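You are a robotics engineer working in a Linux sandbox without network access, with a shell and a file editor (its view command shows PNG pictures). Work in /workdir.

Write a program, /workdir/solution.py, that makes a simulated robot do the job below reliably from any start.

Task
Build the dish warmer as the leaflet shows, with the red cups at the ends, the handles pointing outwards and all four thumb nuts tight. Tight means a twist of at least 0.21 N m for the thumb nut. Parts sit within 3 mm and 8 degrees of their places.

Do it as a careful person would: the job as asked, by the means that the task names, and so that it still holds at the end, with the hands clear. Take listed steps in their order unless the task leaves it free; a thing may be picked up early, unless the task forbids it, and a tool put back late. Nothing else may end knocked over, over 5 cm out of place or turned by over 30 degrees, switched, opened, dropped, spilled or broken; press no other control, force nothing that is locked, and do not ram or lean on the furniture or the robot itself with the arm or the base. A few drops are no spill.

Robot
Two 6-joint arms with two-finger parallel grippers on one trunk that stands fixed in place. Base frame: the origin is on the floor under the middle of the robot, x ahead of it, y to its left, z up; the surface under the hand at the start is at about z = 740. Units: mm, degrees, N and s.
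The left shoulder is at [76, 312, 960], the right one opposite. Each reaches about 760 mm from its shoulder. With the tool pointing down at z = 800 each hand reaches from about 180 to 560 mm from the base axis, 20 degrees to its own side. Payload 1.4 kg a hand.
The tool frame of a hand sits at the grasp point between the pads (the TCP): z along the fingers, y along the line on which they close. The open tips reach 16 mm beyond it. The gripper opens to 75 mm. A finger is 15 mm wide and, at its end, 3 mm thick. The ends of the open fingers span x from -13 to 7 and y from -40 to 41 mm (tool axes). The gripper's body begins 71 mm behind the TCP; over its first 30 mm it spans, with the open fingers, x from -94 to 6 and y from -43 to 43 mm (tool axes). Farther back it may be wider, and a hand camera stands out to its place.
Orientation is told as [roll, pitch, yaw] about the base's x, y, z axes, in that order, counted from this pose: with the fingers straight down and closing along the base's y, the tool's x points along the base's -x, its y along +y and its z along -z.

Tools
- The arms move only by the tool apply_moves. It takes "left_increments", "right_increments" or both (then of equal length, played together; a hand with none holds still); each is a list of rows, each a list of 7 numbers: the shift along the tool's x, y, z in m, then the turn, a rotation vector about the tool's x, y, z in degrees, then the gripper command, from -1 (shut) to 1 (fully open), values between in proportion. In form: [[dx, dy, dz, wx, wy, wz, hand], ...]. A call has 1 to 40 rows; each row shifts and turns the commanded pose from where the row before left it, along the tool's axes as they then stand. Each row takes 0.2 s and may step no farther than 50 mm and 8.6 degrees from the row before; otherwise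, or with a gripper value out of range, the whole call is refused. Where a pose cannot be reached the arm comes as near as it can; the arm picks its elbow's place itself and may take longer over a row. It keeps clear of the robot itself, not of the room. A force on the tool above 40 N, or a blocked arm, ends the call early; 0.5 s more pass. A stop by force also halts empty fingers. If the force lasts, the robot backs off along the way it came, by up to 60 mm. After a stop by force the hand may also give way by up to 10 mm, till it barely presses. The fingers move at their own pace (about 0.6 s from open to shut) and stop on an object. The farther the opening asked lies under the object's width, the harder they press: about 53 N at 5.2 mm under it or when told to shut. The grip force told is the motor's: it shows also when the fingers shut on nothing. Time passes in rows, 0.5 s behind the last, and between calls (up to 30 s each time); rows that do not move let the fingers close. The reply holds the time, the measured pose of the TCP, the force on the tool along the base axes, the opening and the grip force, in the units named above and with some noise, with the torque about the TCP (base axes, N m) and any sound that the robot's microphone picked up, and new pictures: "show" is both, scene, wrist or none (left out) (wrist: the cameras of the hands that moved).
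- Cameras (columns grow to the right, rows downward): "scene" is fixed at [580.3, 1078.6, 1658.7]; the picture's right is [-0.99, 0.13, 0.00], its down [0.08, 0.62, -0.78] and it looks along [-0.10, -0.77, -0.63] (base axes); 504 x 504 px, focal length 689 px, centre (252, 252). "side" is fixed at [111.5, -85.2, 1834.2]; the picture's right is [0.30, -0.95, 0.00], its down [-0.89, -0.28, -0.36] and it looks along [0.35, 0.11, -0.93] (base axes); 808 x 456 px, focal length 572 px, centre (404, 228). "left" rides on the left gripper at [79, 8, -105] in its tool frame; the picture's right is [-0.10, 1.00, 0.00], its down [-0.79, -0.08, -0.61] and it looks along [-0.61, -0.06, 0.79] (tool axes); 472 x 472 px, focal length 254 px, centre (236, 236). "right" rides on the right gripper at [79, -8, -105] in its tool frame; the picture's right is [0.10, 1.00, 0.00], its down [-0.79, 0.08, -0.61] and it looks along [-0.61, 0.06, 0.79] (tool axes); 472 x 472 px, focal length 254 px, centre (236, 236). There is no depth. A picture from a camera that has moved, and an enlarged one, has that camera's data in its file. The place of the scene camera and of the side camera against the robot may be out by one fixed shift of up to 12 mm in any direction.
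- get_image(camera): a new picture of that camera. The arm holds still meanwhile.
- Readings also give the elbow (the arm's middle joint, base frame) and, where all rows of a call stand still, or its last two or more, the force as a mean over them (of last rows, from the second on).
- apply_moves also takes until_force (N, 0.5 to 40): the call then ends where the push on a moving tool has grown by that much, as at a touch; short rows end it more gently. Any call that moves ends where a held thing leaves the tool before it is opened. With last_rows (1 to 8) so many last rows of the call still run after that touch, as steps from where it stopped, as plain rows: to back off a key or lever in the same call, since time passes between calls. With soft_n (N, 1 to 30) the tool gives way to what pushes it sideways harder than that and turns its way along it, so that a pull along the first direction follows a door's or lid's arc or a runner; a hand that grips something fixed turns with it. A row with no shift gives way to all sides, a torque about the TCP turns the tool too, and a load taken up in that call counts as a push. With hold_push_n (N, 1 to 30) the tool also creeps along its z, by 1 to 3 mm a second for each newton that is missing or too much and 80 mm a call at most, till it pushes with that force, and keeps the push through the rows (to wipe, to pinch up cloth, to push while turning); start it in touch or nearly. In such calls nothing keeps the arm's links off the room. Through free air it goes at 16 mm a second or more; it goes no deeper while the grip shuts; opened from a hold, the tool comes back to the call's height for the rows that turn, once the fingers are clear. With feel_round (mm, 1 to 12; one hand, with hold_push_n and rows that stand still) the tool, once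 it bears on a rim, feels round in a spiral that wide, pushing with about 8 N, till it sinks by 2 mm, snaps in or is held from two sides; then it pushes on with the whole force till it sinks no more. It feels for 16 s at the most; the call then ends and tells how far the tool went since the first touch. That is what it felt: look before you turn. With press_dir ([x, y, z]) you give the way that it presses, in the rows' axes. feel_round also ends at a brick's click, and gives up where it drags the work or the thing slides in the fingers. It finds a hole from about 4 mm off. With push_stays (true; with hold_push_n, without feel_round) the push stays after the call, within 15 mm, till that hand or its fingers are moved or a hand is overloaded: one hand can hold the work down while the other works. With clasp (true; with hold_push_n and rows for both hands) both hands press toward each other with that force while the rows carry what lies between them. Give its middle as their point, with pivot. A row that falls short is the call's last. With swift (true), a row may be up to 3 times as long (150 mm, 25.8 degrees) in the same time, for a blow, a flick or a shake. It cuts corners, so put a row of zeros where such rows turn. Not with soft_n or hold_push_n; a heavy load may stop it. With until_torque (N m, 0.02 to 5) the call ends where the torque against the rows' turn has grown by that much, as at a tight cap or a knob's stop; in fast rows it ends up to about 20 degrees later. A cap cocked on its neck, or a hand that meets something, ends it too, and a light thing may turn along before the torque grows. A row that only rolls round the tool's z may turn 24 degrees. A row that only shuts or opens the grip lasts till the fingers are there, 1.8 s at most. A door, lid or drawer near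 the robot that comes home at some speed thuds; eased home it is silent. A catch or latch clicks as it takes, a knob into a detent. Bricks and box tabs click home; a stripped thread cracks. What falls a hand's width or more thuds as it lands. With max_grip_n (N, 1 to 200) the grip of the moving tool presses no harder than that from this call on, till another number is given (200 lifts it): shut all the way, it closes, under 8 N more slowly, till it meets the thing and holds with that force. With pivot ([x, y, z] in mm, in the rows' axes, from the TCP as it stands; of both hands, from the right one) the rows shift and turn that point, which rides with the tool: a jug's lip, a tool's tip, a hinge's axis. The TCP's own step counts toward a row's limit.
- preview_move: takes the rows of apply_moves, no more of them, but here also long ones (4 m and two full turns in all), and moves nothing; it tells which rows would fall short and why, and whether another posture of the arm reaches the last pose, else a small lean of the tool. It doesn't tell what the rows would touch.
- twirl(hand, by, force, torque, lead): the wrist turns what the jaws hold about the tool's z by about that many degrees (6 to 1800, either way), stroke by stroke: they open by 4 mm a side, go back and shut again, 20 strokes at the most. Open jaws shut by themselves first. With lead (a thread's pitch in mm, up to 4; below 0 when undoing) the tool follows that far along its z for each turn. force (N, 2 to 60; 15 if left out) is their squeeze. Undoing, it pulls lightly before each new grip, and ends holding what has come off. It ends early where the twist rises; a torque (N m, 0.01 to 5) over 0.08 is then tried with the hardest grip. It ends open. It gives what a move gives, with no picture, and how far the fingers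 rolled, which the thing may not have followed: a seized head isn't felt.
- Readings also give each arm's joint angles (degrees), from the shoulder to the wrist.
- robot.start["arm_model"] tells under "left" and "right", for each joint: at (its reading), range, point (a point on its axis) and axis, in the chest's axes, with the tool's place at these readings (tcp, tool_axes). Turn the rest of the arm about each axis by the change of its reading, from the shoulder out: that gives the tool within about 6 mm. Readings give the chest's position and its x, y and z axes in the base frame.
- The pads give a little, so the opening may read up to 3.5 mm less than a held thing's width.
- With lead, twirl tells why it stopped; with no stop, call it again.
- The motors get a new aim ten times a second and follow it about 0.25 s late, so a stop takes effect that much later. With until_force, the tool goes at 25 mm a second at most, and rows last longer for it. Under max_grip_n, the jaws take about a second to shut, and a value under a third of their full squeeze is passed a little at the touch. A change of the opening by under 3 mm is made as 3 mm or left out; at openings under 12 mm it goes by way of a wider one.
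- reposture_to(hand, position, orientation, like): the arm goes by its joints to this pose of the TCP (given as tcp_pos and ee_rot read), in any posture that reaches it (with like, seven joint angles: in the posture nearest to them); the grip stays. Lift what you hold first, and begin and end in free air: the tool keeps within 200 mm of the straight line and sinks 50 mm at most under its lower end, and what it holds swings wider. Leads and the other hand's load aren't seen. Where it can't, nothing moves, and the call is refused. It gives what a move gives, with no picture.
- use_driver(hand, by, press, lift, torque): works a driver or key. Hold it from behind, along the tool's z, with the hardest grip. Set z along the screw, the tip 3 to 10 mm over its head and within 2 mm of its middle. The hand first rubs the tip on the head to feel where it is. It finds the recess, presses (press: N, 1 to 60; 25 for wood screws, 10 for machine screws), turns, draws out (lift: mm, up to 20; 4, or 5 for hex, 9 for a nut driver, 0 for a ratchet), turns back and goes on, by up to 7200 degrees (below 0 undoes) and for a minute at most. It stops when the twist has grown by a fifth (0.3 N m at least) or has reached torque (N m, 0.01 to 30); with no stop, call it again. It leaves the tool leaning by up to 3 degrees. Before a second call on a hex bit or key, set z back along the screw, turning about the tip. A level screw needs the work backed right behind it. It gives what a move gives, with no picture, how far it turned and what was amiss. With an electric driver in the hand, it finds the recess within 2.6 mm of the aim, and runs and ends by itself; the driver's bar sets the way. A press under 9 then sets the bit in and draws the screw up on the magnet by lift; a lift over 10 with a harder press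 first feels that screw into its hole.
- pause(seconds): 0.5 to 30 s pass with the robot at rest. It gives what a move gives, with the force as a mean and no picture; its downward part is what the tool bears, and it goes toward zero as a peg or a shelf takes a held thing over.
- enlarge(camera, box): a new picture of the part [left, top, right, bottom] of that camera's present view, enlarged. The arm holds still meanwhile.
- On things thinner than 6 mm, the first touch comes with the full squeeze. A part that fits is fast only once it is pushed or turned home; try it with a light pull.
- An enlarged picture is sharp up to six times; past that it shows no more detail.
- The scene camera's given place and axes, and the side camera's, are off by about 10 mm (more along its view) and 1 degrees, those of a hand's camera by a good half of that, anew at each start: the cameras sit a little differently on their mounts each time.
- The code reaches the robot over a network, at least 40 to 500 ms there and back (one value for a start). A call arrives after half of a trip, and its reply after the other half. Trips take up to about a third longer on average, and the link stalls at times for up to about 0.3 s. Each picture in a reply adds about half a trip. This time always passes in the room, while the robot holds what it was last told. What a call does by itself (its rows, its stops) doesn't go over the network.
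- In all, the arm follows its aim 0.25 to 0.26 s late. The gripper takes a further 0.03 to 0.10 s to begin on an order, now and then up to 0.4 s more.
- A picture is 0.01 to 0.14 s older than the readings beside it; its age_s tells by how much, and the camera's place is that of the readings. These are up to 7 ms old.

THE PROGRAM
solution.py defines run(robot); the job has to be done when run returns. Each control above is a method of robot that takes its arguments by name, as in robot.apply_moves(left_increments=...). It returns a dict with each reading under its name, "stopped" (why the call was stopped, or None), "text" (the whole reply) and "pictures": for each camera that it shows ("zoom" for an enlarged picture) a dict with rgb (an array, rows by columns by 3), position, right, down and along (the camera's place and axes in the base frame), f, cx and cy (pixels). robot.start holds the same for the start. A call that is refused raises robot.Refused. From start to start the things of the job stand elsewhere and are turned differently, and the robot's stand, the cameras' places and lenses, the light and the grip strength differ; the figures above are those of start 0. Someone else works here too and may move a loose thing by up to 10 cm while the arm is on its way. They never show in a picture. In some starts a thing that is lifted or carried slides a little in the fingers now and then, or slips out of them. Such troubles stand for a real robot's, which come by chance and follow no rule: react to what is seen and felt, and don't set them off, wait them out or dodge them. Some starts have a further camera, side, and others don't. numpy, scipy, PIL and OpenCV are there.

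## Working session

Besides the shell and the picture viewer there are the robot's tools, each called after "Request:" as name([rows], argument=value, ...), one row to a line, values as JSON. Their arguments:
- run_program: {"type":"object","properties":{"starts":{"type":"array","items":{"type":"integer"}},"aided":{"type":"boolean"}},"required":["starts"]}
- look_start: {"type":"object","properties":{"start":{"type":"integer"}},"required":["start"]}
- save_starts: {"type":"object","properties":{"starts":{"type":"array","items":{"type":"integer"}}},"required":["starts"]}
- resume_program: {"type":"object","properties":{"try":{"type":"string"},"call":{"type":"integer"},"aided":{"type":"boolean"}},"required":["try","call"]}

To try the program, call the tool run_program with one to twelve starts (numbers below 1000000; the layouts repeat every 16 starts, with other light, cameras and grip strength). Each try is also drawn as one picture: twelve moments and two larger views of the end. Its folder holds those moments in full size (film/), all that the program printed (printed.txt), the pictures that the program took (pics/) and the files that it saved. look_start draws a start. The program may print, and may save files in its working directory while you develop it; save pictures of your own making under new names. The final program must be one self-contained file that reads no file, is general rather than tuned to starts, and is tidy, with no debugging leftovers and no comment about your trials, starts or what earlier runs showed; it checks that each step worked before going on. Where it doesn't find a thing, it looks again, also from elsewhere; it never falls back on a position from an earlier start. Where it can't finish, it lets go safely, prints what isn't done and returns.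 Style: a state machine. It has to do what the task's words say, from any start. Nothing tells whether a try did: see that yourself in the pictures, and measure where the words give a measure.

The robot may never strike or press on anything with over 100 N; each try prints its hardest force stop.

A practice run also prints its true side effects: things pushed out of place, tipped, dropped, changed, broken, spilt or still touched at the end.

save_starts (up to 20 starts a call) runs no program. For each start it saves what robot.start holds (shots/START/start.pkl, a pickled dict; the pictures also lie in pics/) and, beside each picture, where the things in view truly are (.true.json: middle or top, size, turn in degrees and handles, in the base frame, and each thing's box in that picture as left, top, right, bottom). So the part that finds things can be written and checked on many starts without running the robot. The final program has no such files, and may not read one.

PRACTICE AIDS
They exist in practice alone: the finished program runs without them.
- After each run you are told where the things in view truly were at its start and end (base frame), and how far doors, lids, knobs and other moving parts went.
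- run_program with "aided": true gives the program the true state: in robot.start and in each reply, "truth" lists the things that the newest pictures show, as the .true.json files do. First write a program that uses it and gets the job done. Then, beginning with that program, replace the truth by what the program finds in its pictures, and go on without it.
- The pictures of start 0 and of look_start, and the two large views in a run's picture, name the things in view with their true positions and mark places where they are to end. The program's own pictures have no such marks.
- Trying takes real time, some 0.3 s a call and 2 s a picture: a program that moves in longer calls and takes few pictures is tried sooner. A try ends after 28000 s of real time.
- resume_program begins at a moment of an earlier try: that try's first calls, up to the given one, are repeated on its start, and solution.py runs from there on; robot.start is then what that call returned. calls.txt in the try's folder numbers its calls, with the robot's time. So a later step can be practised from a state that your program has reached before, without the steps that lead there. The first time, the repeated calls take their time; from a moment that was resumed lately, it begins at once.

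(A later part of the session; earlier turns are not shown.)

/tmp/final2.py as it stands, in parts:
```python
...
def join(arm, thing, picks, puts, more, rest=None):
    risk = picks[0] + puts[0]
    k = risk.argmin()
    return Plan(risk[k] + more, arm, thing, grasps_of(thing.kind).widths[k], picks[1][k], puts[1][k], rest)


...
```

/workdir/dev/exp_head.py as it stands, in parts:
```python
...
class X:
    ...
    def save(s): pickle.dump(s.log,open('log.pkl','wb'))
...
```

```bash
cd /workdir && cat > dev/endsheet.py <<'EOF'
import glob,json,os,sys,re
import numpy as np
from PIL import Image,ImageDraw
def pics(run):
    fs=sorted(glob.glob(f'/workdir/runs/{run}/pics/*.json'),key=lambda f:int(os.path.basename(f).split('_')[0]))
    return [(int(os.path.basename(f).split('_')[0]),f[:-5]+'.png',json.load(open(f))) for f in fs if not f.endswith('true.json')]
def tile(p,S,label):
    im=Image.open(p[1]).convert('RGB').resize((S,S),Image.LANCZOS); ImageDraw.Draw(im).text((4,4),'%s #%d'%(label,p[0]),fill=(255,255,0)); return im
mode,runs=sys.argv[1],sys.argv[2:]
rows=[]
for run in runs:
    P=pics(run); wide=[p for p in P if p[2]['f']<260]
    if mode=='wide':
        # the two views at the grid's fitting (both hands, one after the other) and the last wide view
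        pair=[(a,b) for a,b in zip(wide,wide[1:]) if b[0]-a[0]==1 and a[2]['position'][1]*b[2]['position'][1]<0 and a[0]>250]
        before=[p for p in wide if p[0]<pair[-1][0][0] and abs(p[2]['position'][1])<260 and 'zoom' in p[1]]
        rows.append([tile(p,460,run[-3:]) for p in (before[-2],before[-1],wide[-1])])
    else:
        # the last close view of each nut
        ends=[w[0] for w in wide[-3:]]+[10**6]; out=[]
        near=[p for p in P if p[2]['f']>600]
        for e in ends:
            c=[p for p in near if p[0]<e]
            gaps=[b for a,b in zip(c,c[1:]) ]
            k=len(c)-1
            if e<10**6:
                while k>0 and not (c[k][2]['position'][2]>930 and np.linalg.norm(np.subtract(c[k][2]['position'],c[k-1][2]['position']))<15 and abs(c[k][2]['f']-c[k-1][2]['f'])<60): k-=1
            out.append(tile(c[k],230,run[-3:]))
        rows.append(out)
if mode!='wide': rows=[a+b for a,b in zip(rows[::2],rows[1::2])]
S=rows[0][0].size[0]; im=Image.new('RGB',(S*len(rows[0]),S*len(rows)))
for j,r in enumerate(rows):
    for i,t in enumerate(r): im.paste(t,(i*S,j*S))
im.save(os.environ.get('OUT','/tmp/v.png'))
EOF
for k in 0 1 2 3; do OUT=/tmp/w$k.png python3 dev/endsheet.py wide $(for i in 0 1 2; do echo 056_start$((172+3*k+i)); done); done; python3 dev/endsheet.py nuts $(for i in $(seq 172 183); do echo 056_start$i; done)
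```

```text
(no output)
```

View /tmp/w0.png

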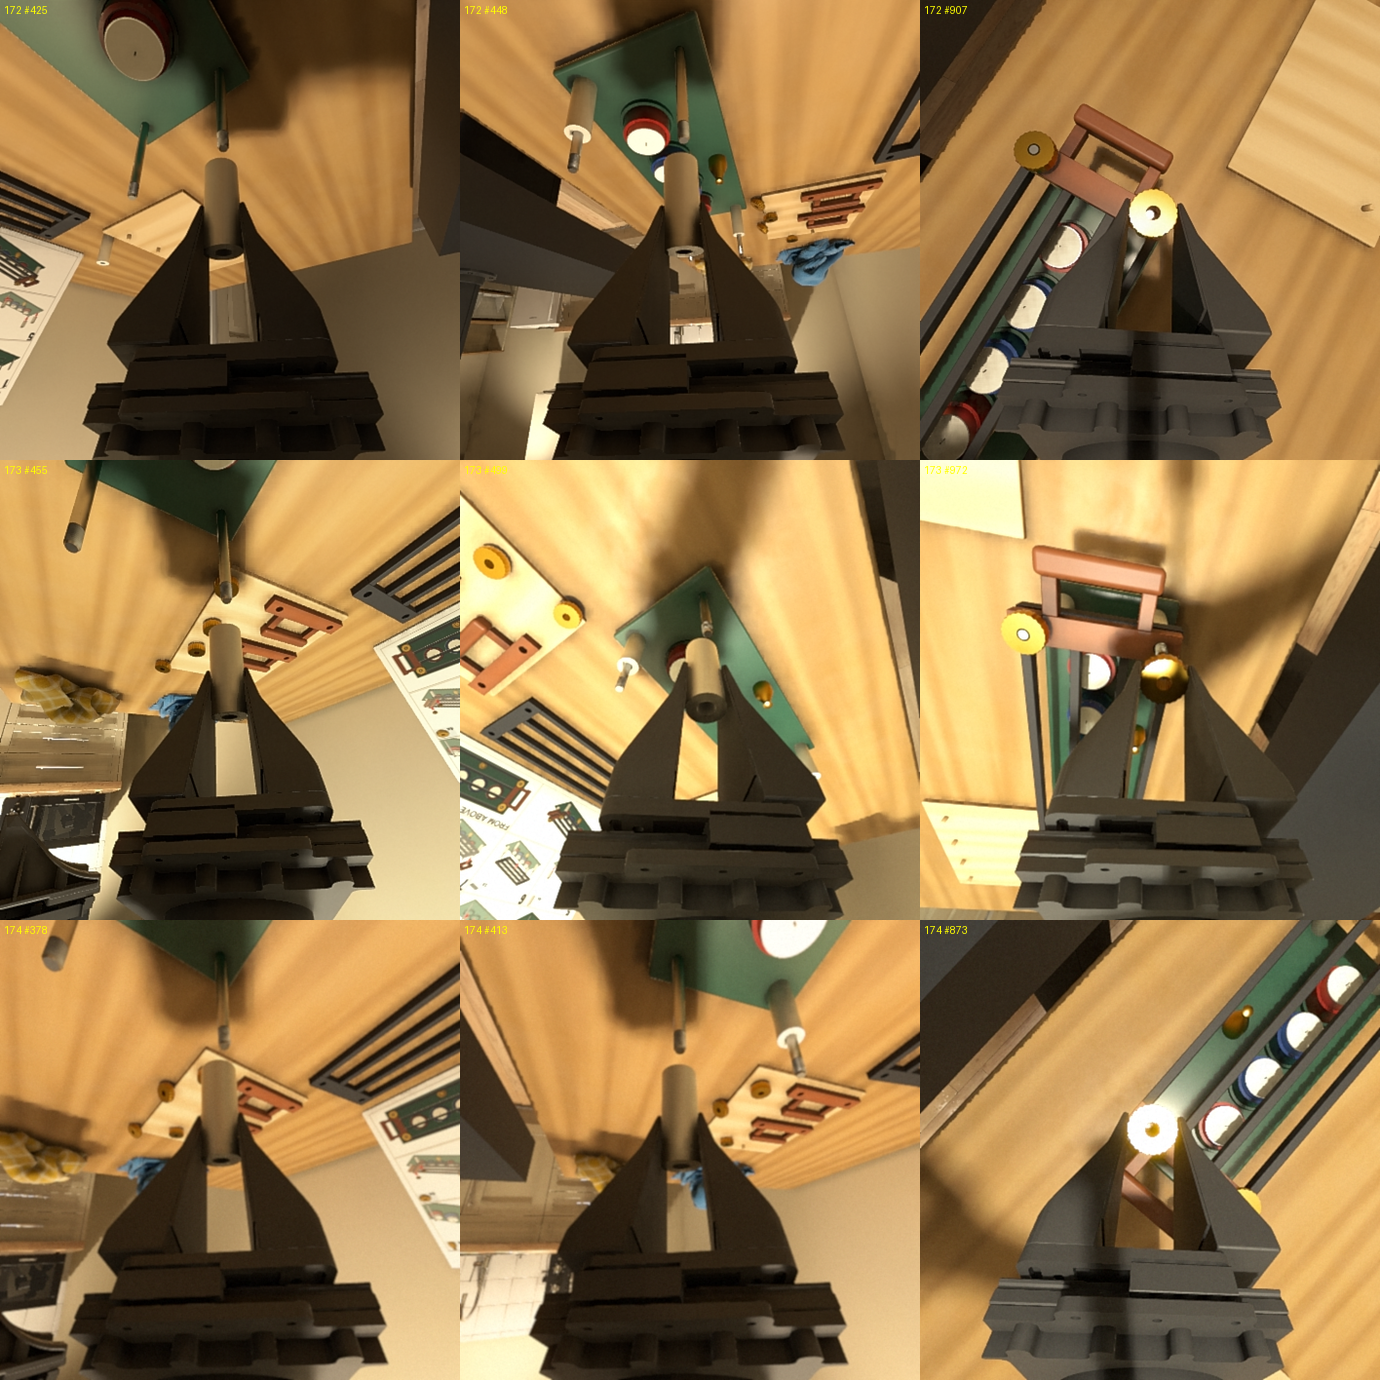

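View /tmp/v.png

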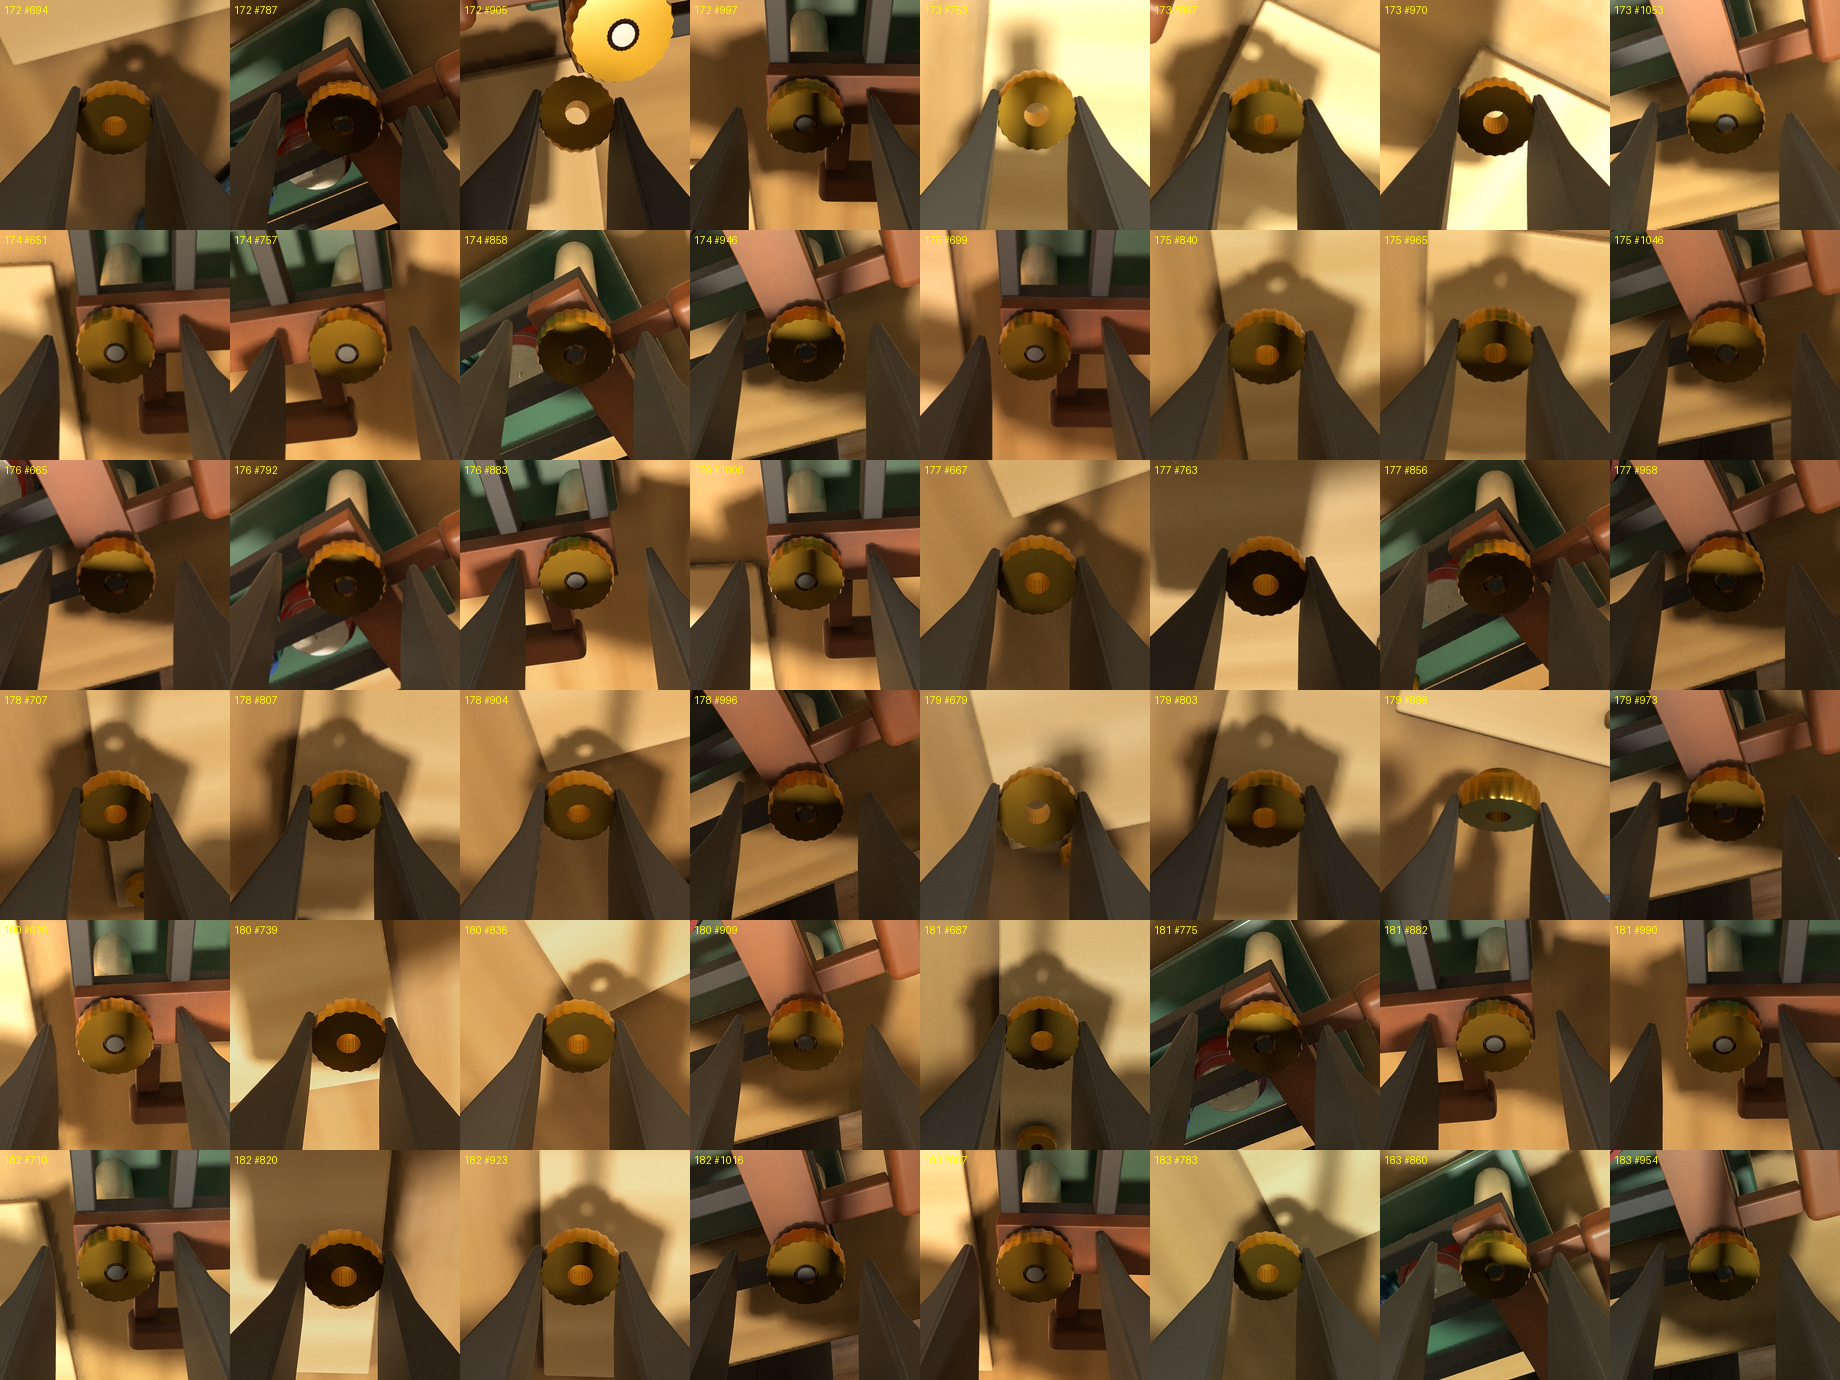

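```bash
cd /workdir && cat > dev/endsheet.py <<'EOF'
import glob,json,os,sys,re
import numpy as np
from PIL import Image,ImageDraw
def pics(run):
    fs=sorted(glob.glob(f'/workdir/runs/{run}/pics/*.json'),key=lambda f:int(os.path.basename(f).split('_')[0]))
    return [(int(os.path.basename(f).split('_')[0]),f[:-5]+'.png',json.load(open(f))) for f in fs if not f.endswith('true.json')]
def tile(p,S,label,box=None):
    im=Image.open(p[1]).convert('RGB')
    if box is not None: im=im.crop(box)
    im=im.resize((S,S),Image.LANCZOS); ImageDraw.Draw(im).text((4,4),'%s #%d'%(label,p[0]),fill=(255,255,0)); return im
mode,runs=sys.argv[1],sys.argv[2:]
rows=[]
for run in runs:
    P=pics(run)
    if mode=='nuts':
        groups=[[P[0]]]
        for a,b in zip(P,P[1:]):
            if np.linalg.norm(np.subtract(a[2]['position'],b[2]['position']))<12 and b[2]['f']>600 and a[2]['f']>600 and b[0]>500: groups[-1].append(b)
            else: groups.append([b])
        g=[x for x in groups if len(x)>=6]
        print(run,[(x[0][0],x[-1][0],len(x)) for x in g])
        rows.append([tile(x[-1],200,run[-3:],(90,80,390,380)) for x in g[-4:]])
    else:
        wide=[p for p in P if p[2]['f']<330 and p[0]>400]
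        def score(p):
            j=p[2]; pts=np.array([(x,y,775.) for x in (315,385) for y in (-100,-30,30,100)]+[(350,y,780.) for y in (-100,-30,30,100)]*2)
            d=pts-j['position']; z=d@j['along']; u=d@j['right']/z*254+236; v=d@j['down']/z*254+236
            U=d@j['right']/z*j['f']+j['cx']; V=d@j['down']/z*j['f']+j['cy']
            ok=(z>0)&(U>10)&(U<462)&(V>10)&(V<462)&((v<200)|(abs(u-236)>35+(v-200)*0.65))
            return ok.sum()
        best=sorted(wide,key=lambda p:(-score(p),-p[0])); out=[best[0]]
        for p in best:
            if len(out)<2 and all(np.linalg.norm(np.subtract(p[2]['position'],o[2]['position']))>80 for o in out): out.append(p)
        rows.append([tile(p,440,run[-3:]) for p in out])
rows=[a+b for a,b in zip(rows[::2],rows[1::2])]
S=rows[0][0].size[0]; im=Image.new('RGB',(S*len(rows[0]),S*len(rows)))
for j,r in enumerate(rows):
    for i,t in enumerate(r): im.paste(t,(i*S,j*S))
im.save(os.environ.get('OUT','/tmp/v.png'))
EOF
for k in 0 1; do OUT=/tmp/w$k.png python3 dev/endsheet.py wide $(for i in 0 1 2 3 4 5; do echo 056_start$((172+6*k+i)); done); done; python3 dev/endsheet.py nuts $(for i in $(seq 172 183); do echo 056_start$i; done)
```

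```text
056_start172 [(610, 677, 11), (716, 787, 11), (826, 881, 10), (925, 997, 11)]
056_start173 [(672, 738, 11), (780, 843, 10), (886, 951, 11), (987, 1053, 10)]
056_start174 [(587, 651, 10), (695, 757, 10), (791, 858, 11), (888, 946, 10)]
056_start175 [(633, 699, 11), (746, 822, 11), (861, 947, 13), (984, 1046, 11)]
056_start176 [(609, 665, 10), (700, 792, 12), (826, 883, 10), (928, 1006, 11)]
056_start177 [(585, 651, 11), (686, 742, 10), (787, 856, 11), (873, 889, 7), (901, 958, 10)]
056_start178 [(615, 689, 12), (727, 793, 11), (827, 889, 11), (921, 996, 11)]
056_start179 [(582, 658, 12), (702, 776, 10), (823, 880, 10), (917, 973, 10)]
056_start180 [(558, 626, 11), (667, 723, 10), (756, 822, 11), (854, 909, 10)]
056_start181 [(598, 674, 11), (705, 775, 11), (819, 882, 11), (919, 990, 11)]
056_start182 [(647, 710, 11), (750, 805, 10), (837, 902, 10), (945, 1016, 11)]
056_start183 [(604, 667, 11), (708, 766, 10), (805, 860, 10), (897, 954, 10)]
```

View /tmp/v.png

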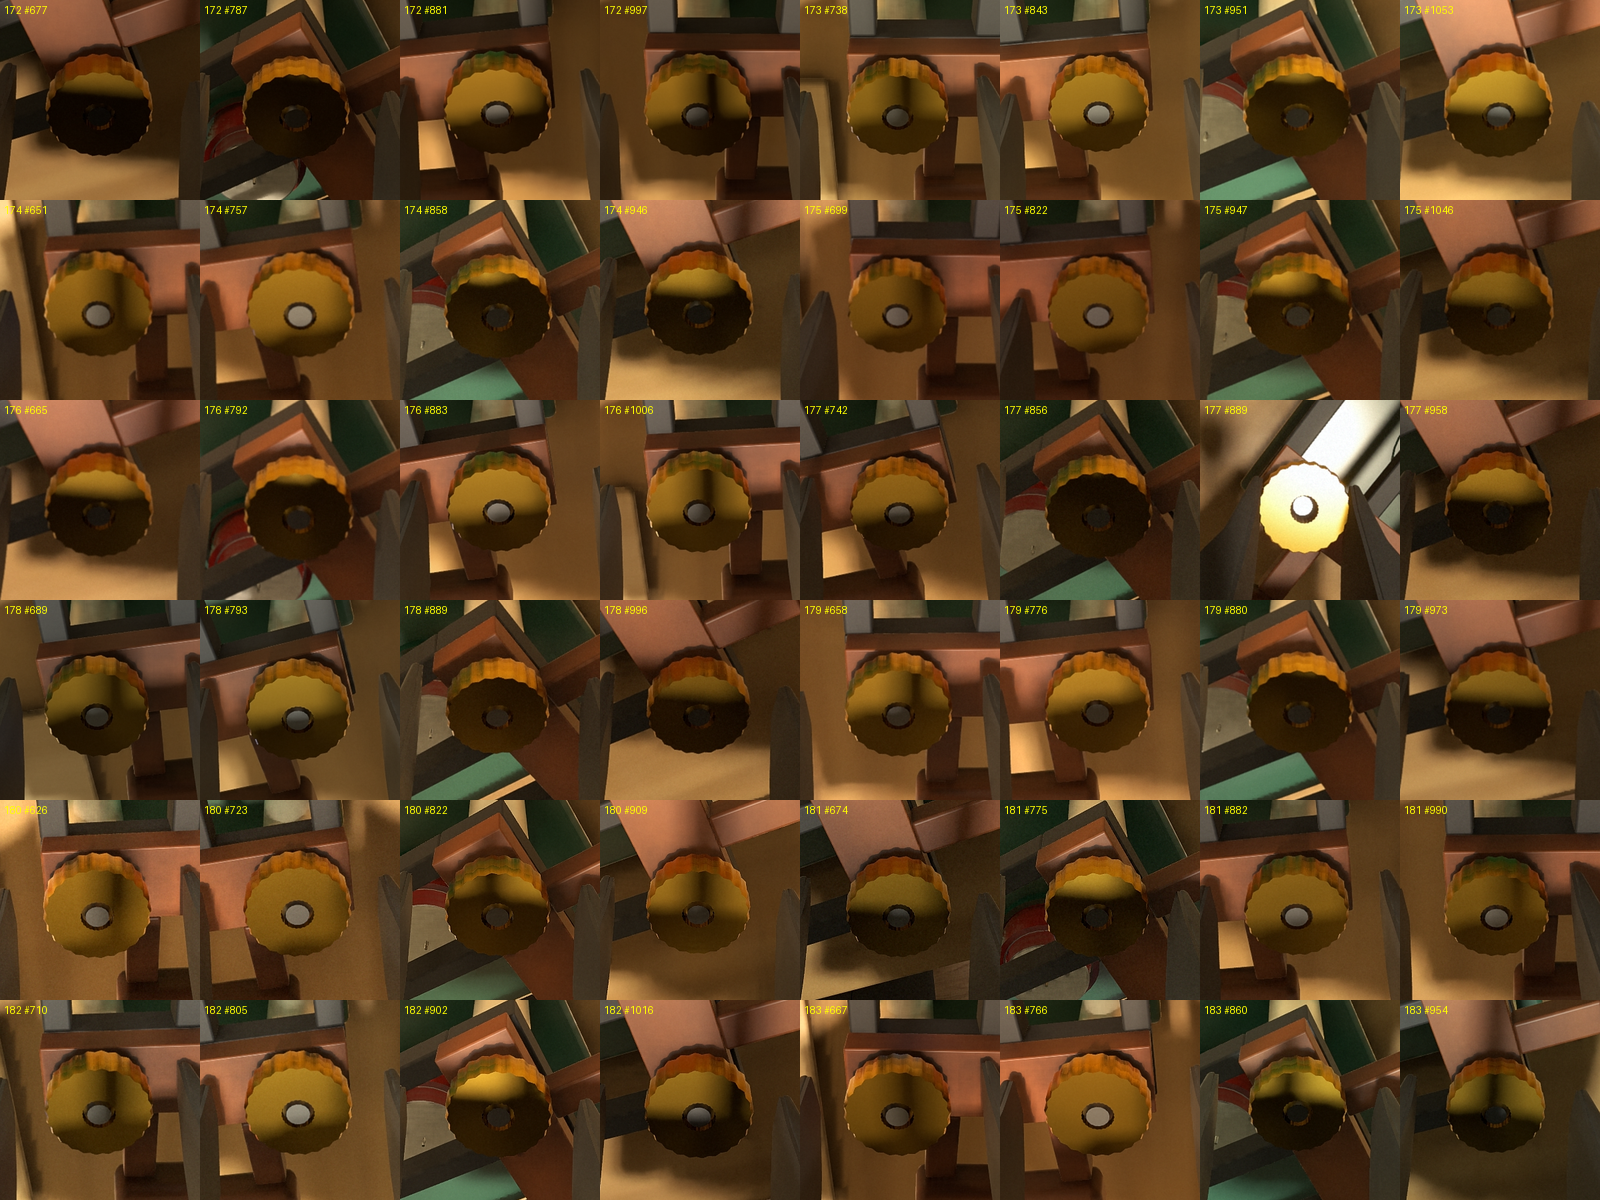

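View /tmp/w0.png

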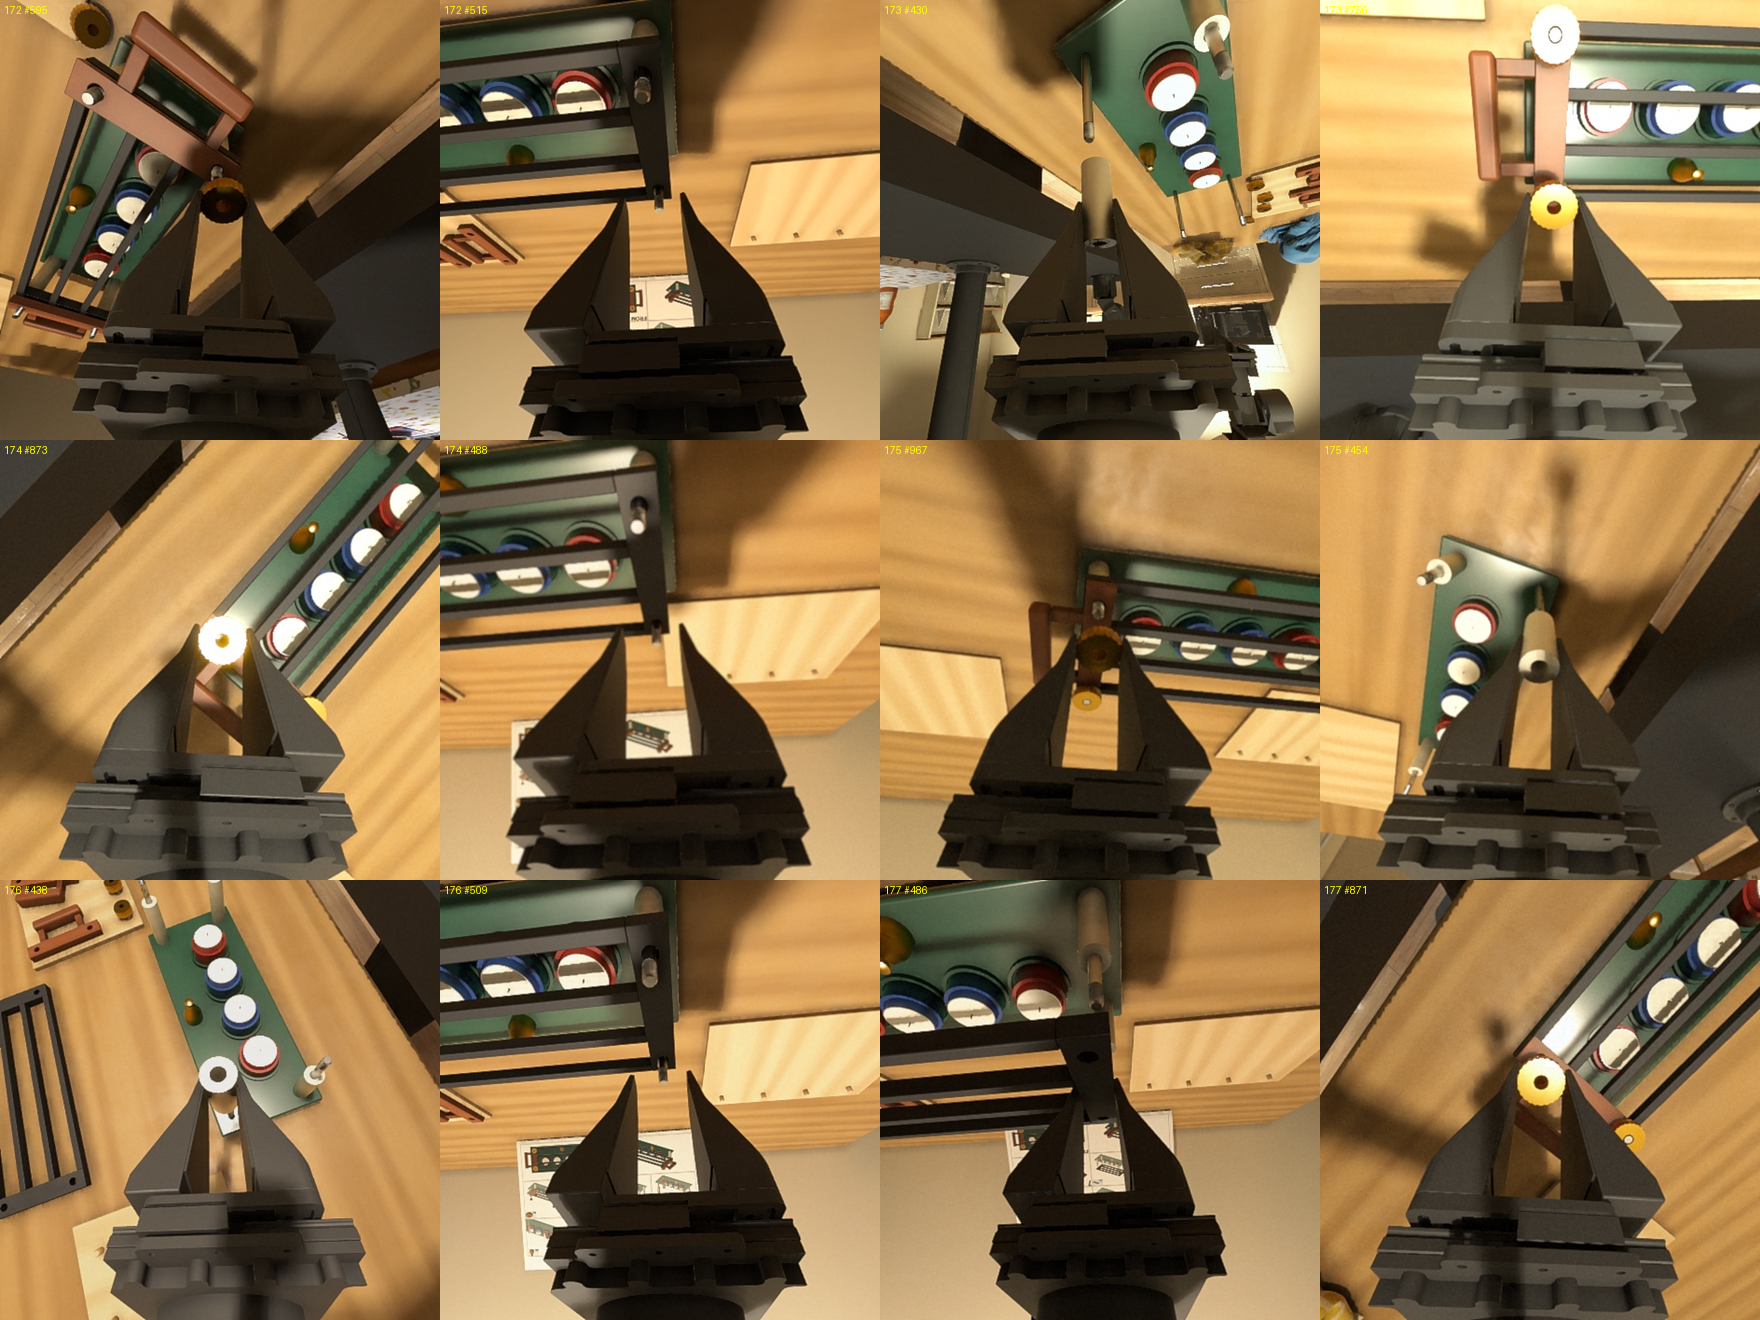

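View /tmp/w1.png

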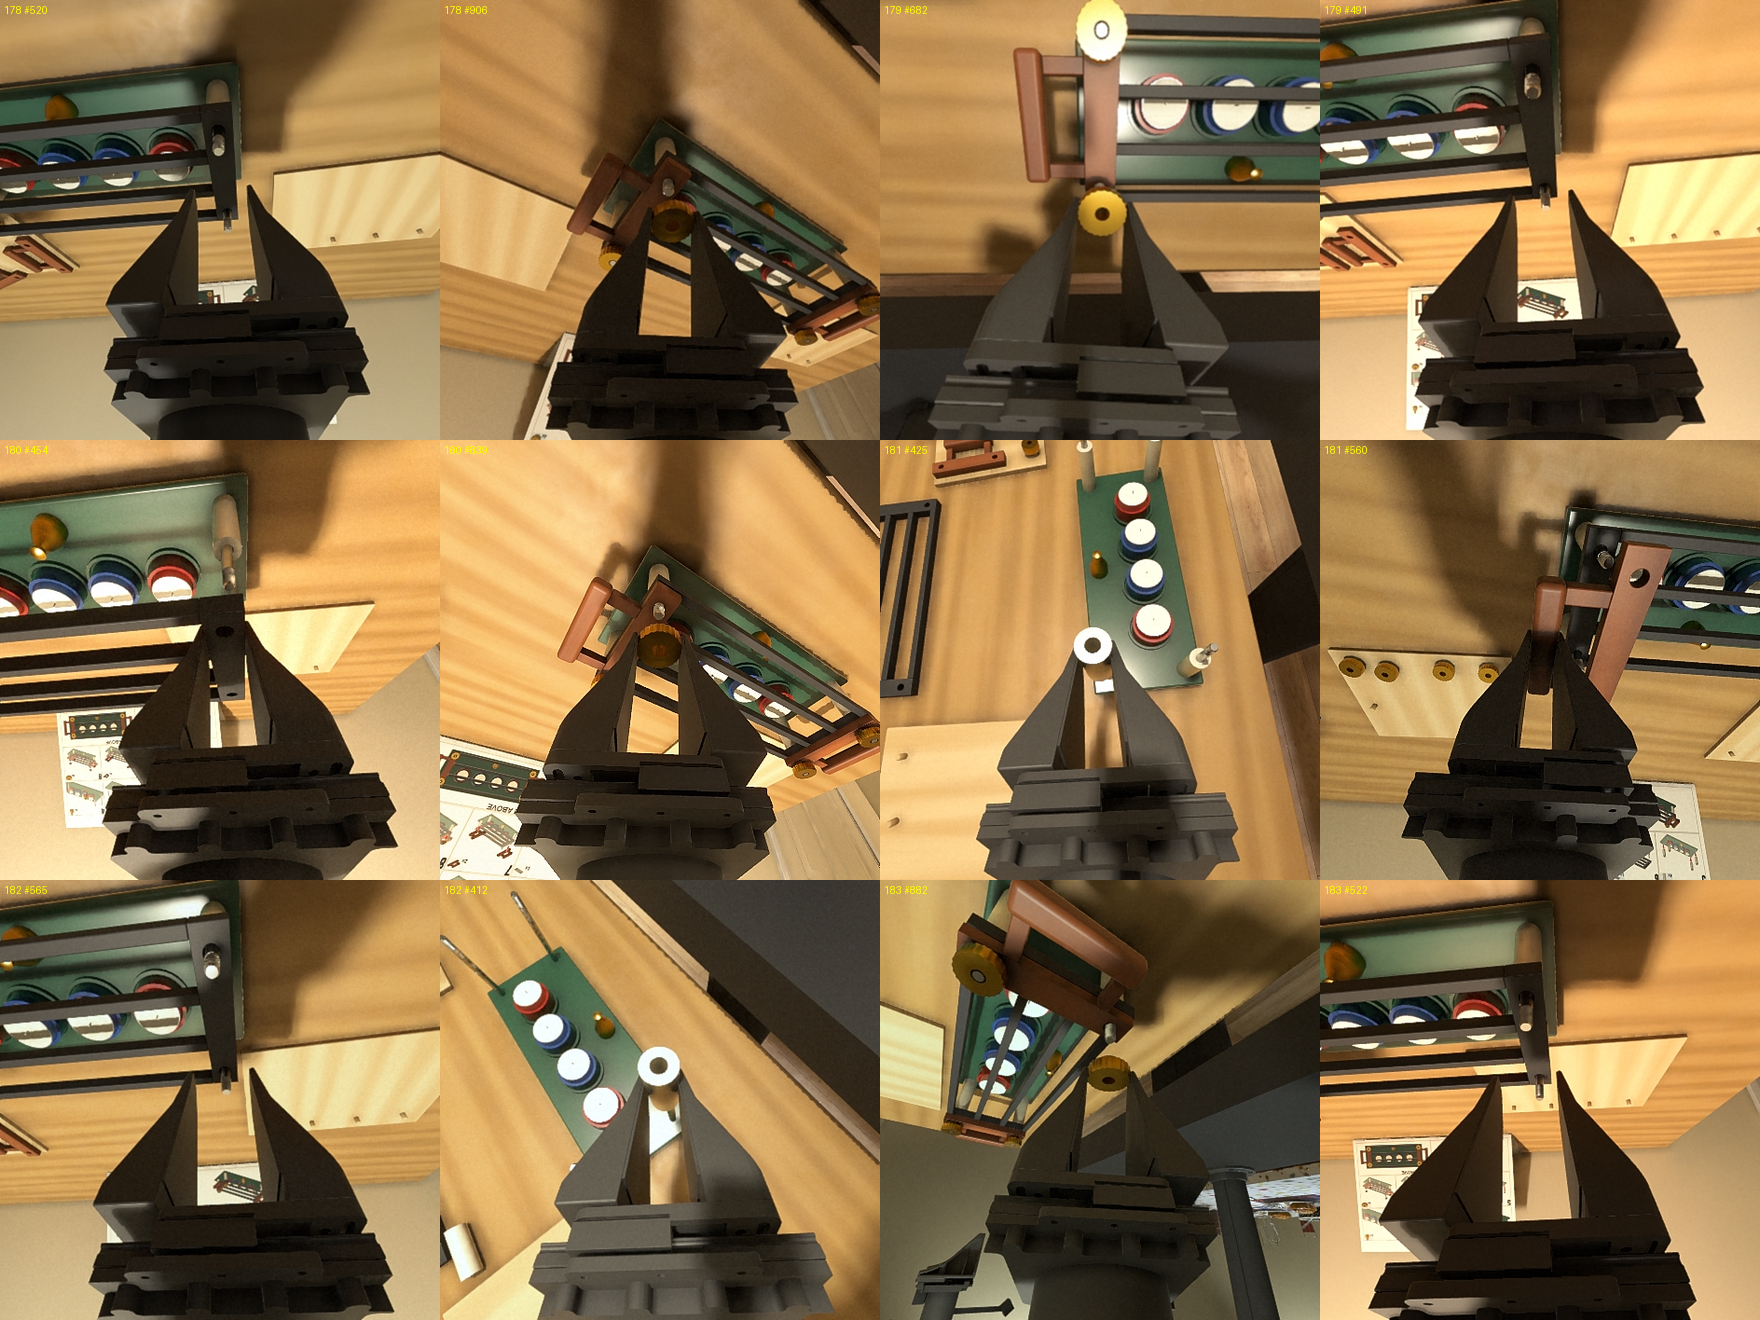

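```bash
cd /workdir && for r in 172 173 179 182 183; do echo == $r; python3 - <<EOF
L=[l.split() for l in open('/workdir/runs/056_start$r/calls.txt')]
print([ (l[0],l[1]) for l in L if l[-1]=='reposture_to'][:60])
EOF
done; python3 - <<'EOF'
import glob,json,os
for run in ('179','182','183'):
    fs=sorted(glob.glob(f'/workdir/runs/056_start{run}/pics/*.json'),key=lambda f:int(os.path.basename(f).split('_')[0]))
    print(run,' '.join('%s:%d'%(os.path.basename(f).split('_')[0],json.load(open(f))['f']) for f in fs[:230] if int(os.path.basename(f).split('_')[0])>110))
EOF
```

```text
== 172
[('1', '0.8'), ('7', '5.7'), ('99', '167.2'), ('101', '170.5'), ('117', '201.2'), ('118', '202.0'), ('120', '203.2'), ('139', '236.0'), ('157', '263.2'), ('175', '292.6'), ('181', '302.0'), ('182', '302.8'), ('187', '313.1'), ('207', '341.2'), ('229', '382.4'), ('252', '415.1'), ('274', '451.3'), ('294', '483.3'), ('314', '514.9'), ('342', '568.4'), ('372', '630.9'), ('394', '672.3'), ('420', '714.0'), ('422', '718.8'), ('437', '744.6'), ('438', '745.4'), ('440', '746.5'), ('443', '753.0'), ('469', '790.1'), ('498', '849.4'), ('519', '884.3'), ('526', '896.6'), ('530', '902.2'), ('535', '918.2'), ('620', '1083.7'), ('633', '1099.8'), ('737', '1315.7'), ('837', '1516.3'), ('932', '1698.3')]
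== 173
[('1', '0.8'), ('7', '6.7'), ('99', '169.6'), ('101', '174.3'), ('115', '196.2'), ('116', '197.0'), ('118', '198.4'), ('129', '220.0'), ('130', '220.7'), ('135', '232.3'), ('154', '262.1'), ('164', '279.5'), ('165', '280.2'), ('170', '293.4'), ('188', '321.6'), ('194', '330.9'), ('195', '331.7'), ('200', '341.7'), ('224', '382.1'), ('242', '408.8'), ('262', '439.8'), ('288', '503.5'), ('311', '535.8'), ('335', '582.9'), ('355', '616.0'), ('378', '660.1'), ('401', '707.0'), ('426', '757.4'), ('442', '784.5'), ('467', '838.0'), ('470', '845.4'), ('485', '869.8'), ('486', '870.5'), ('488', '871.5'), ('491', '878.4'), ('528', '931.0'), ('553', '970.4'), ('568', '992.4'), ('590', '1029.0'), ('690', '1228.3'), ('801', '1461.5'), ('903', '1671.9')]
== 179
[('1', '0.8'), ('7', '6.1'), ('86', '153.1'), ('89', '161.3'), ('104', '189.2'), ('105', '190.0'), ('107', '191.8'), ('126', '223.6'), ('144', '250.0'), ('162', '279.5'), ('182', '319.3'), ('202', '354.9'), ('212', '375.0'), ('213', '375.8'), ('218', '388.0'), ('240', '426.7'), ('259', '459.2'), ('282', '501.5'), ('307', '540.1'), ('329', '583.6'), ('353', '635.0'), ('380', '697.1'), ('404', '744.7'), ('417', '769.0'), ('419', '770.2'), ('421', '773.1'), ('445', '808.7'), ('468', '848.5'), ('485', '874.8'), ('505', '912.3'), ('617', '1136.0'), ('738', '1364.3'), ('831', '1559.0')]
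== 182
[('1', '0.8'), ('7', '5.7'), ('27', '39.7'), ('28', '40.5'), ('29', '41.2'), ('35', '49.4'), ('115', '199.0'), ('118', '206.7'), ('132', '232.1'), ('133', '232.9'), ('135', '234.4'), ('154', '264.4'), ('172', '297.4'), ('192', '327.1'), ('212', '363.8'), ('234', '397.1'), ('240', '410.0'), ('241', '410.8'), ('246', '418.2'), ('267', '452.9'), ('286', '483.2'), ('306', '512.8'), ('332', '573.7'), ('360', '638.4'), ('381', '679.1'), ('397', '709.7'), ('419', '757.8'), ('436', '787.8'), ('458', '830.8'), ('461', '839.3'), ('476', '863.9'), ('477', '864.6'), ('479', '865.7'), ('482', '873.4'), ('516', '929.6'), ('542', '969.1'), ('570', '1029.3'), ('662', '1223.2'), ('754', '1408.3'), ('856', '1603.0')]
== 183
[('1', '0.8'), ('7', '6.6'), ('99', '180.8'), ('108', '197.5'), ('109', '198.4'), ('114', '212.2'), ('128', '238.0'), ('130', '242.6'), ('145', '272.8'), ('146', '273.7'), ('148', '275.4'), ('167', '311.2'), ('187', '345.0'), ('207', '379.2'), ('229', '413.6'), ('248', '447.4'), ('269', '483.6'), ('289', '527.1'), ('307', '555.3'), ('327', '595.0'), ('349', '644.1'), ('372', '685.9'), ('399', '738.6'), ('425', '798.1'), ('427', '802.3'), ('442', '828.2'), ('443', '829.1'), ('445', '830.4'), ('448', '837.0'), ('474', '878.8'), ('496', '920.5'), ('522', '967.2'), ('622', '1196.6'), ('717', '1418.0'), ('812', '1626.1')]
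179 111:332 127:254 132:784 138:799 140:254 143:624 145:651 149:641 153:768 158:799 161:254 163:618 165:648 169:634 173:794 178:799 181:254 183:615 185:644 189:634 193:727 198:799 200:254 203:540 205:565 207:579 212:579 215:799 220:799 223:254 225:579 227:588 229:615 233:705 237:799 248:571 251:605 254:799 259:799 261:254 264:590 266:590 268:605 270:615 274:714 278:799 284:799 286:254 288:621 290:648 295:731 298:799 304:799 306:254 309:479 311:481 313:501 315:517 319:624 324:768 330:799 332:254 334:499 336:506 338:506 340:540 346:605 350:681 355:768 357:254 359:350 362:365 364:384 369:709 372:693 379:764 381:254 383:351 385:366 387:371 389:388 395:701 398:689 404:768 406:254 408:350 410:362 413:366 415:365 418:390 423:697 426:659 435:759 437:254 439:322 441:336 443:358 449:624 452:318 464:254 469:325 470:314 476:254 477:254 479:285 480:260 482:289 483:266 485:296 486:275 491:254 495:316 503:463 505:254 507:271 509:277 511:284 515:386 518:314 526:464 528:433 536:332 541:442 543:254 545:341 547:344 549:346 553:425 557:799 562:799 564:254 566:357 568:357 570:366 574:693 577:799 582:784 589:778 595:784 601:784 607:789 614:794 621:794 629:794 637:794 644:789 650:799 658:799 674:799 679:799 682:254 684:552 686:555 688:557 690:565 694:799 697:799 702:789 709:799 717:799 725:799 733:799 742:799 750:799 758:799 766:799 776:799 798:799 803:799 805:254 807:476 809:477 811:483 816:759 818:799 823:764 829:759 836:754 842:759
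182 111:468 113:468 114:468 117:468 118:468 120:468 121:468 123:468 124:468 128:468 129:468 131:468 132:468 135:468 136:468 143:328 144:325 159:254 163:768 169:799 171:254 173:602 176:631 180:615 183:778 189:799 191:254 194:596 196:628 200:634 203:749 209:799 211:254 213:621 215:628 218:648 222:641 225:714 231:799 233:254 235:526 237:555 240:568 244:568 247:799 255:799 257:254 259:565 261:568 263:599 267:697 271:799 278:555 280:557 283:799 290:799 292:254 294:568 296:576 298:599 303:685 306:799 312:799 314:254 316:571 319:599 323:685 326:799 331:799 333:254 335:579 338:568 340:596 344:685 348:799 353:799 356:254 358:563 360:582 362:582 364:579 368:621 372:648 376:670 383:745 386:254 388:342 390:350 392:349 394:365 397:378 402:681 405:685 410:799 412:254 414:618 416:621 419:628 424:799 427:745 434:799 436:799 445:799 450:799 452:254 454:526 456:537 459:550 464:799 468:714 475:799 477:799 486:799 491:799 493:254 495:523 497:533 499:545 505:799 511:298 512:309 526:254 533:320 534:326 540:254 541:254 543:276 544:280 546:276 547:280 549:279 550:283 552:286 553:288 555:287 556:288 559:294 560:295 565:254 569:325 575:497 577:254 579:279 581:281 583:280 585:287 587:293 591:395 595:311 601:352 603:254 605:254 607:254 609:259 611:262 613:261 616:268 621:313 624:799 629:799 631:254 633:369 635:377 639:701 642:799 647:764 654:759 660:764 666:754 672:759 679:754 685:754 691:754 697:749 704:754 710:749 720:799 725:799 727:254 729:394 731:394 733:394 735:397 737:401
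183 111:468 114:468 115:468 118:468 119:468 122:768 134:504 136:624 140:768 145:794 148:731 158:312 159:357 175:254 179:735 185:789 187:254 190:576 192:602 196:605 199:745 205:789 207:254 209:579 211:579 214:602 218:608 221:749 227:794 229:254 231:547 233:555 235:579 240:576 243:718 248:778 251:254 253:547 255:552 257:552 259:565 263:599 266:799 273:799 275:254 277:540 279:568 284:666 287:799 292:799 295:254 297:545 299:547 301:568 306:670 309:799 315:799 317:254 319:547 321:568 324:573 328:662 331:799 336:799 338:254 340:573 343:599 347:701 351:799 356:799 359:254 361:673 363:714 368:773 372:784 378:794 380:254 382:457 384:468 386:481 391:799 395:677 400:718 402:254 404:363 406:362 408:373 410:392 416:727 419:644 424:718 426:254 428:330 430:329 432:332 434:335 437:347 439:360 444:670 447:621 452:722 454:254 456:302 459:317 461:321 463:321 466:344 471:618 477:282 478:338 492:254 498:302 499:352 507:254 508:254 510:254 511:302 513:254 514:310 516:263 517:323 522:254 526:353 533:560 535:254 537:316 539:325 541:333 545:444 548:344 555:384 558:254 560:255 562:258 564:257 566:266 568:279 572:319 575:799 580:799 582:254 584:408 586:415 589:408 592:418 596:789 599:799 604:727 610:731 617:735 623:735 629:731 635:722 642:727 648:727 654:722 660:727 667:722 680:799 685:799 687:254 689:444 691:451 693:444 696:452 700:794 703:799 708:722 714:722 720:722 727:727 733:727 739:731 745:731 751:731 758:735 766:735
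```

```bash
cd /workdir && sed -n 15,36p runs/056_start182/calls.txt | tr '\n' ';'; echo; ls runs/056_start182/pics | grep png | sort -n | head -16 | tr '\n' ' '; python3 - <<'EOF'
from PIL import Image,ImageDraw
import glob
T=[('179',233),('179',237),('179',248),('179',251),('179',254),('183',122),('183',134),('183',136),('183',140),('183',145),('177',651),('182',271),('182',278),('182',280),('182',283)]
im=Image.new('RGB',(1500,900))
for k,(r,n) in enumerate(T):
    f=glob.glob(f'/workdir/runs/056_start{r}/pics/{n:03d}_*.png')[0]
    p=Image.open(f).convert('RGB').resize((300,300),Image.LANCZOS); ImageDraw.Draw(p).text((4,4),f'{r} #{n}',fill=(255,255,0)); im.paste(p,(k%5*300,k//5*300))
im.save('/tmp/v.png')
EOF
grep -n "has not got where" -B32 -A6 solution.py
```

```text
15 15.1 s enlarge;16 19.3 s apply_moves;17 19.4 s enlarge;18 21.4 s apply_moves;19 21.4 s enlarge;20 25.5 s apply_moves;21 25.5 s enlarge;22 27.9 s apply_moves;23 27.9 s enlarge;24 35.7 s apply_moves;25 35.8 s enlarge;26 38.9 s apply_moves;27 39.7 s reposture_to;28 40.5 s reposture_to;29 41.2 s reposture_to;30 46.0 s apply_moves;31 47.2 s apply_moves;32 47.2 s enlarge;33 48.5 s apply_moves;34 48.5 s enlarge;35 49.4 s reposture_to;36 50.8 s apply_moves;
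000_left.png 000_right.png 000_scene.png 000_side.png 004_zoom.png 006_zoom.png 011_zoom.png 014_zoom.png 016_left.png 017_zoom.png 020_zoom.png 022_zoom.png 025_zoom.png 027_zoom.png 030_zoom.png 039_zoom.png 1205-
1206-    def play(self, commands, rest=0, **options):
1207-        """Runs the arms' joint commands together."""
1208-        length = max(len(c) for c in commands.values())
1209-        tracks = {arm: np.vstack([arm.command, c, np.tile(c[-1], (length - len(c) + rest, 1))])
1210-                  for arm, c in commands.items()}
1211-        turn = 25.5 if options.get("swift") else 8.5
1212-        while True:
1213-            rows = {arm: arm.rows(track) for arm, track in tracks.items()}
1214-            long = np.flatnonzero(np.any([
1215-                (np.linalg.norm(r[:, :3], axis=1) > 0.049) | (np.linalg.norm(r[:, 3:6], axis=1) > turn)
1216-                for r in rows.values()], 0))
1217-            if not len(long):
1218-                break
1219-            tracks = {arm: np.insert(t, long + 1, (t[long] + t[long + 1]) / 2, 0)
1220-                      for arm, t in tracks.items()}
1221-        for first in range(0, len(next(iter(rows.values()))), 40):
1222-            reply = self.call("apply_moves", **options, **{
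1223-                arm.hand + "_increments": r[first:first + 40].tolist() for arm, r in rows.items()})
1224-            if reply["stopped"] or "out of reach" in reply["text"]:
1225-                for arm in tracks:
1226-                    arm.command = arm.joints
1227-                raise Stopped(reply["stopped"] or "an arm has fallen short of its way")
1228-        for arm, track in tracks.items():
1229-            arm.command = track[-1]
1230-
1231-    def follow(self, paths, free=True, **options):
1232-        """Takes the arms along paths of joint angles; free says that they touch nothing."""
1233-        paths = {arm: path.clip(*(arm.chain.limits + [2, -2]).T) for arm, path in paths.items()}
1234-        self.play({arm: arm.commands(path) for arm, path in paths.items()}, 2, **options)
1235-        for arm in paths:
1236-            if free and not close(arm.tool, arm.tool_at(paths[arm][-1]), 18, 4):
1237:                raise Setback("an arm has not got where it was sent")
1238-
1239-    def glide(self, goals, pace=14.0, free=True):
1240-        """Takes the tools in step along straight lines, each through its list of poses."""
1241-        paths, tools = {arm: [] for arm in goals}, {arm: arm.tool for arm in goals}
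1242-        for stage in zip(*goals.values()):
1243-            steps = np.array([gap(tools[arm], goal) for arm, goal in zip(goals, stage)])
```

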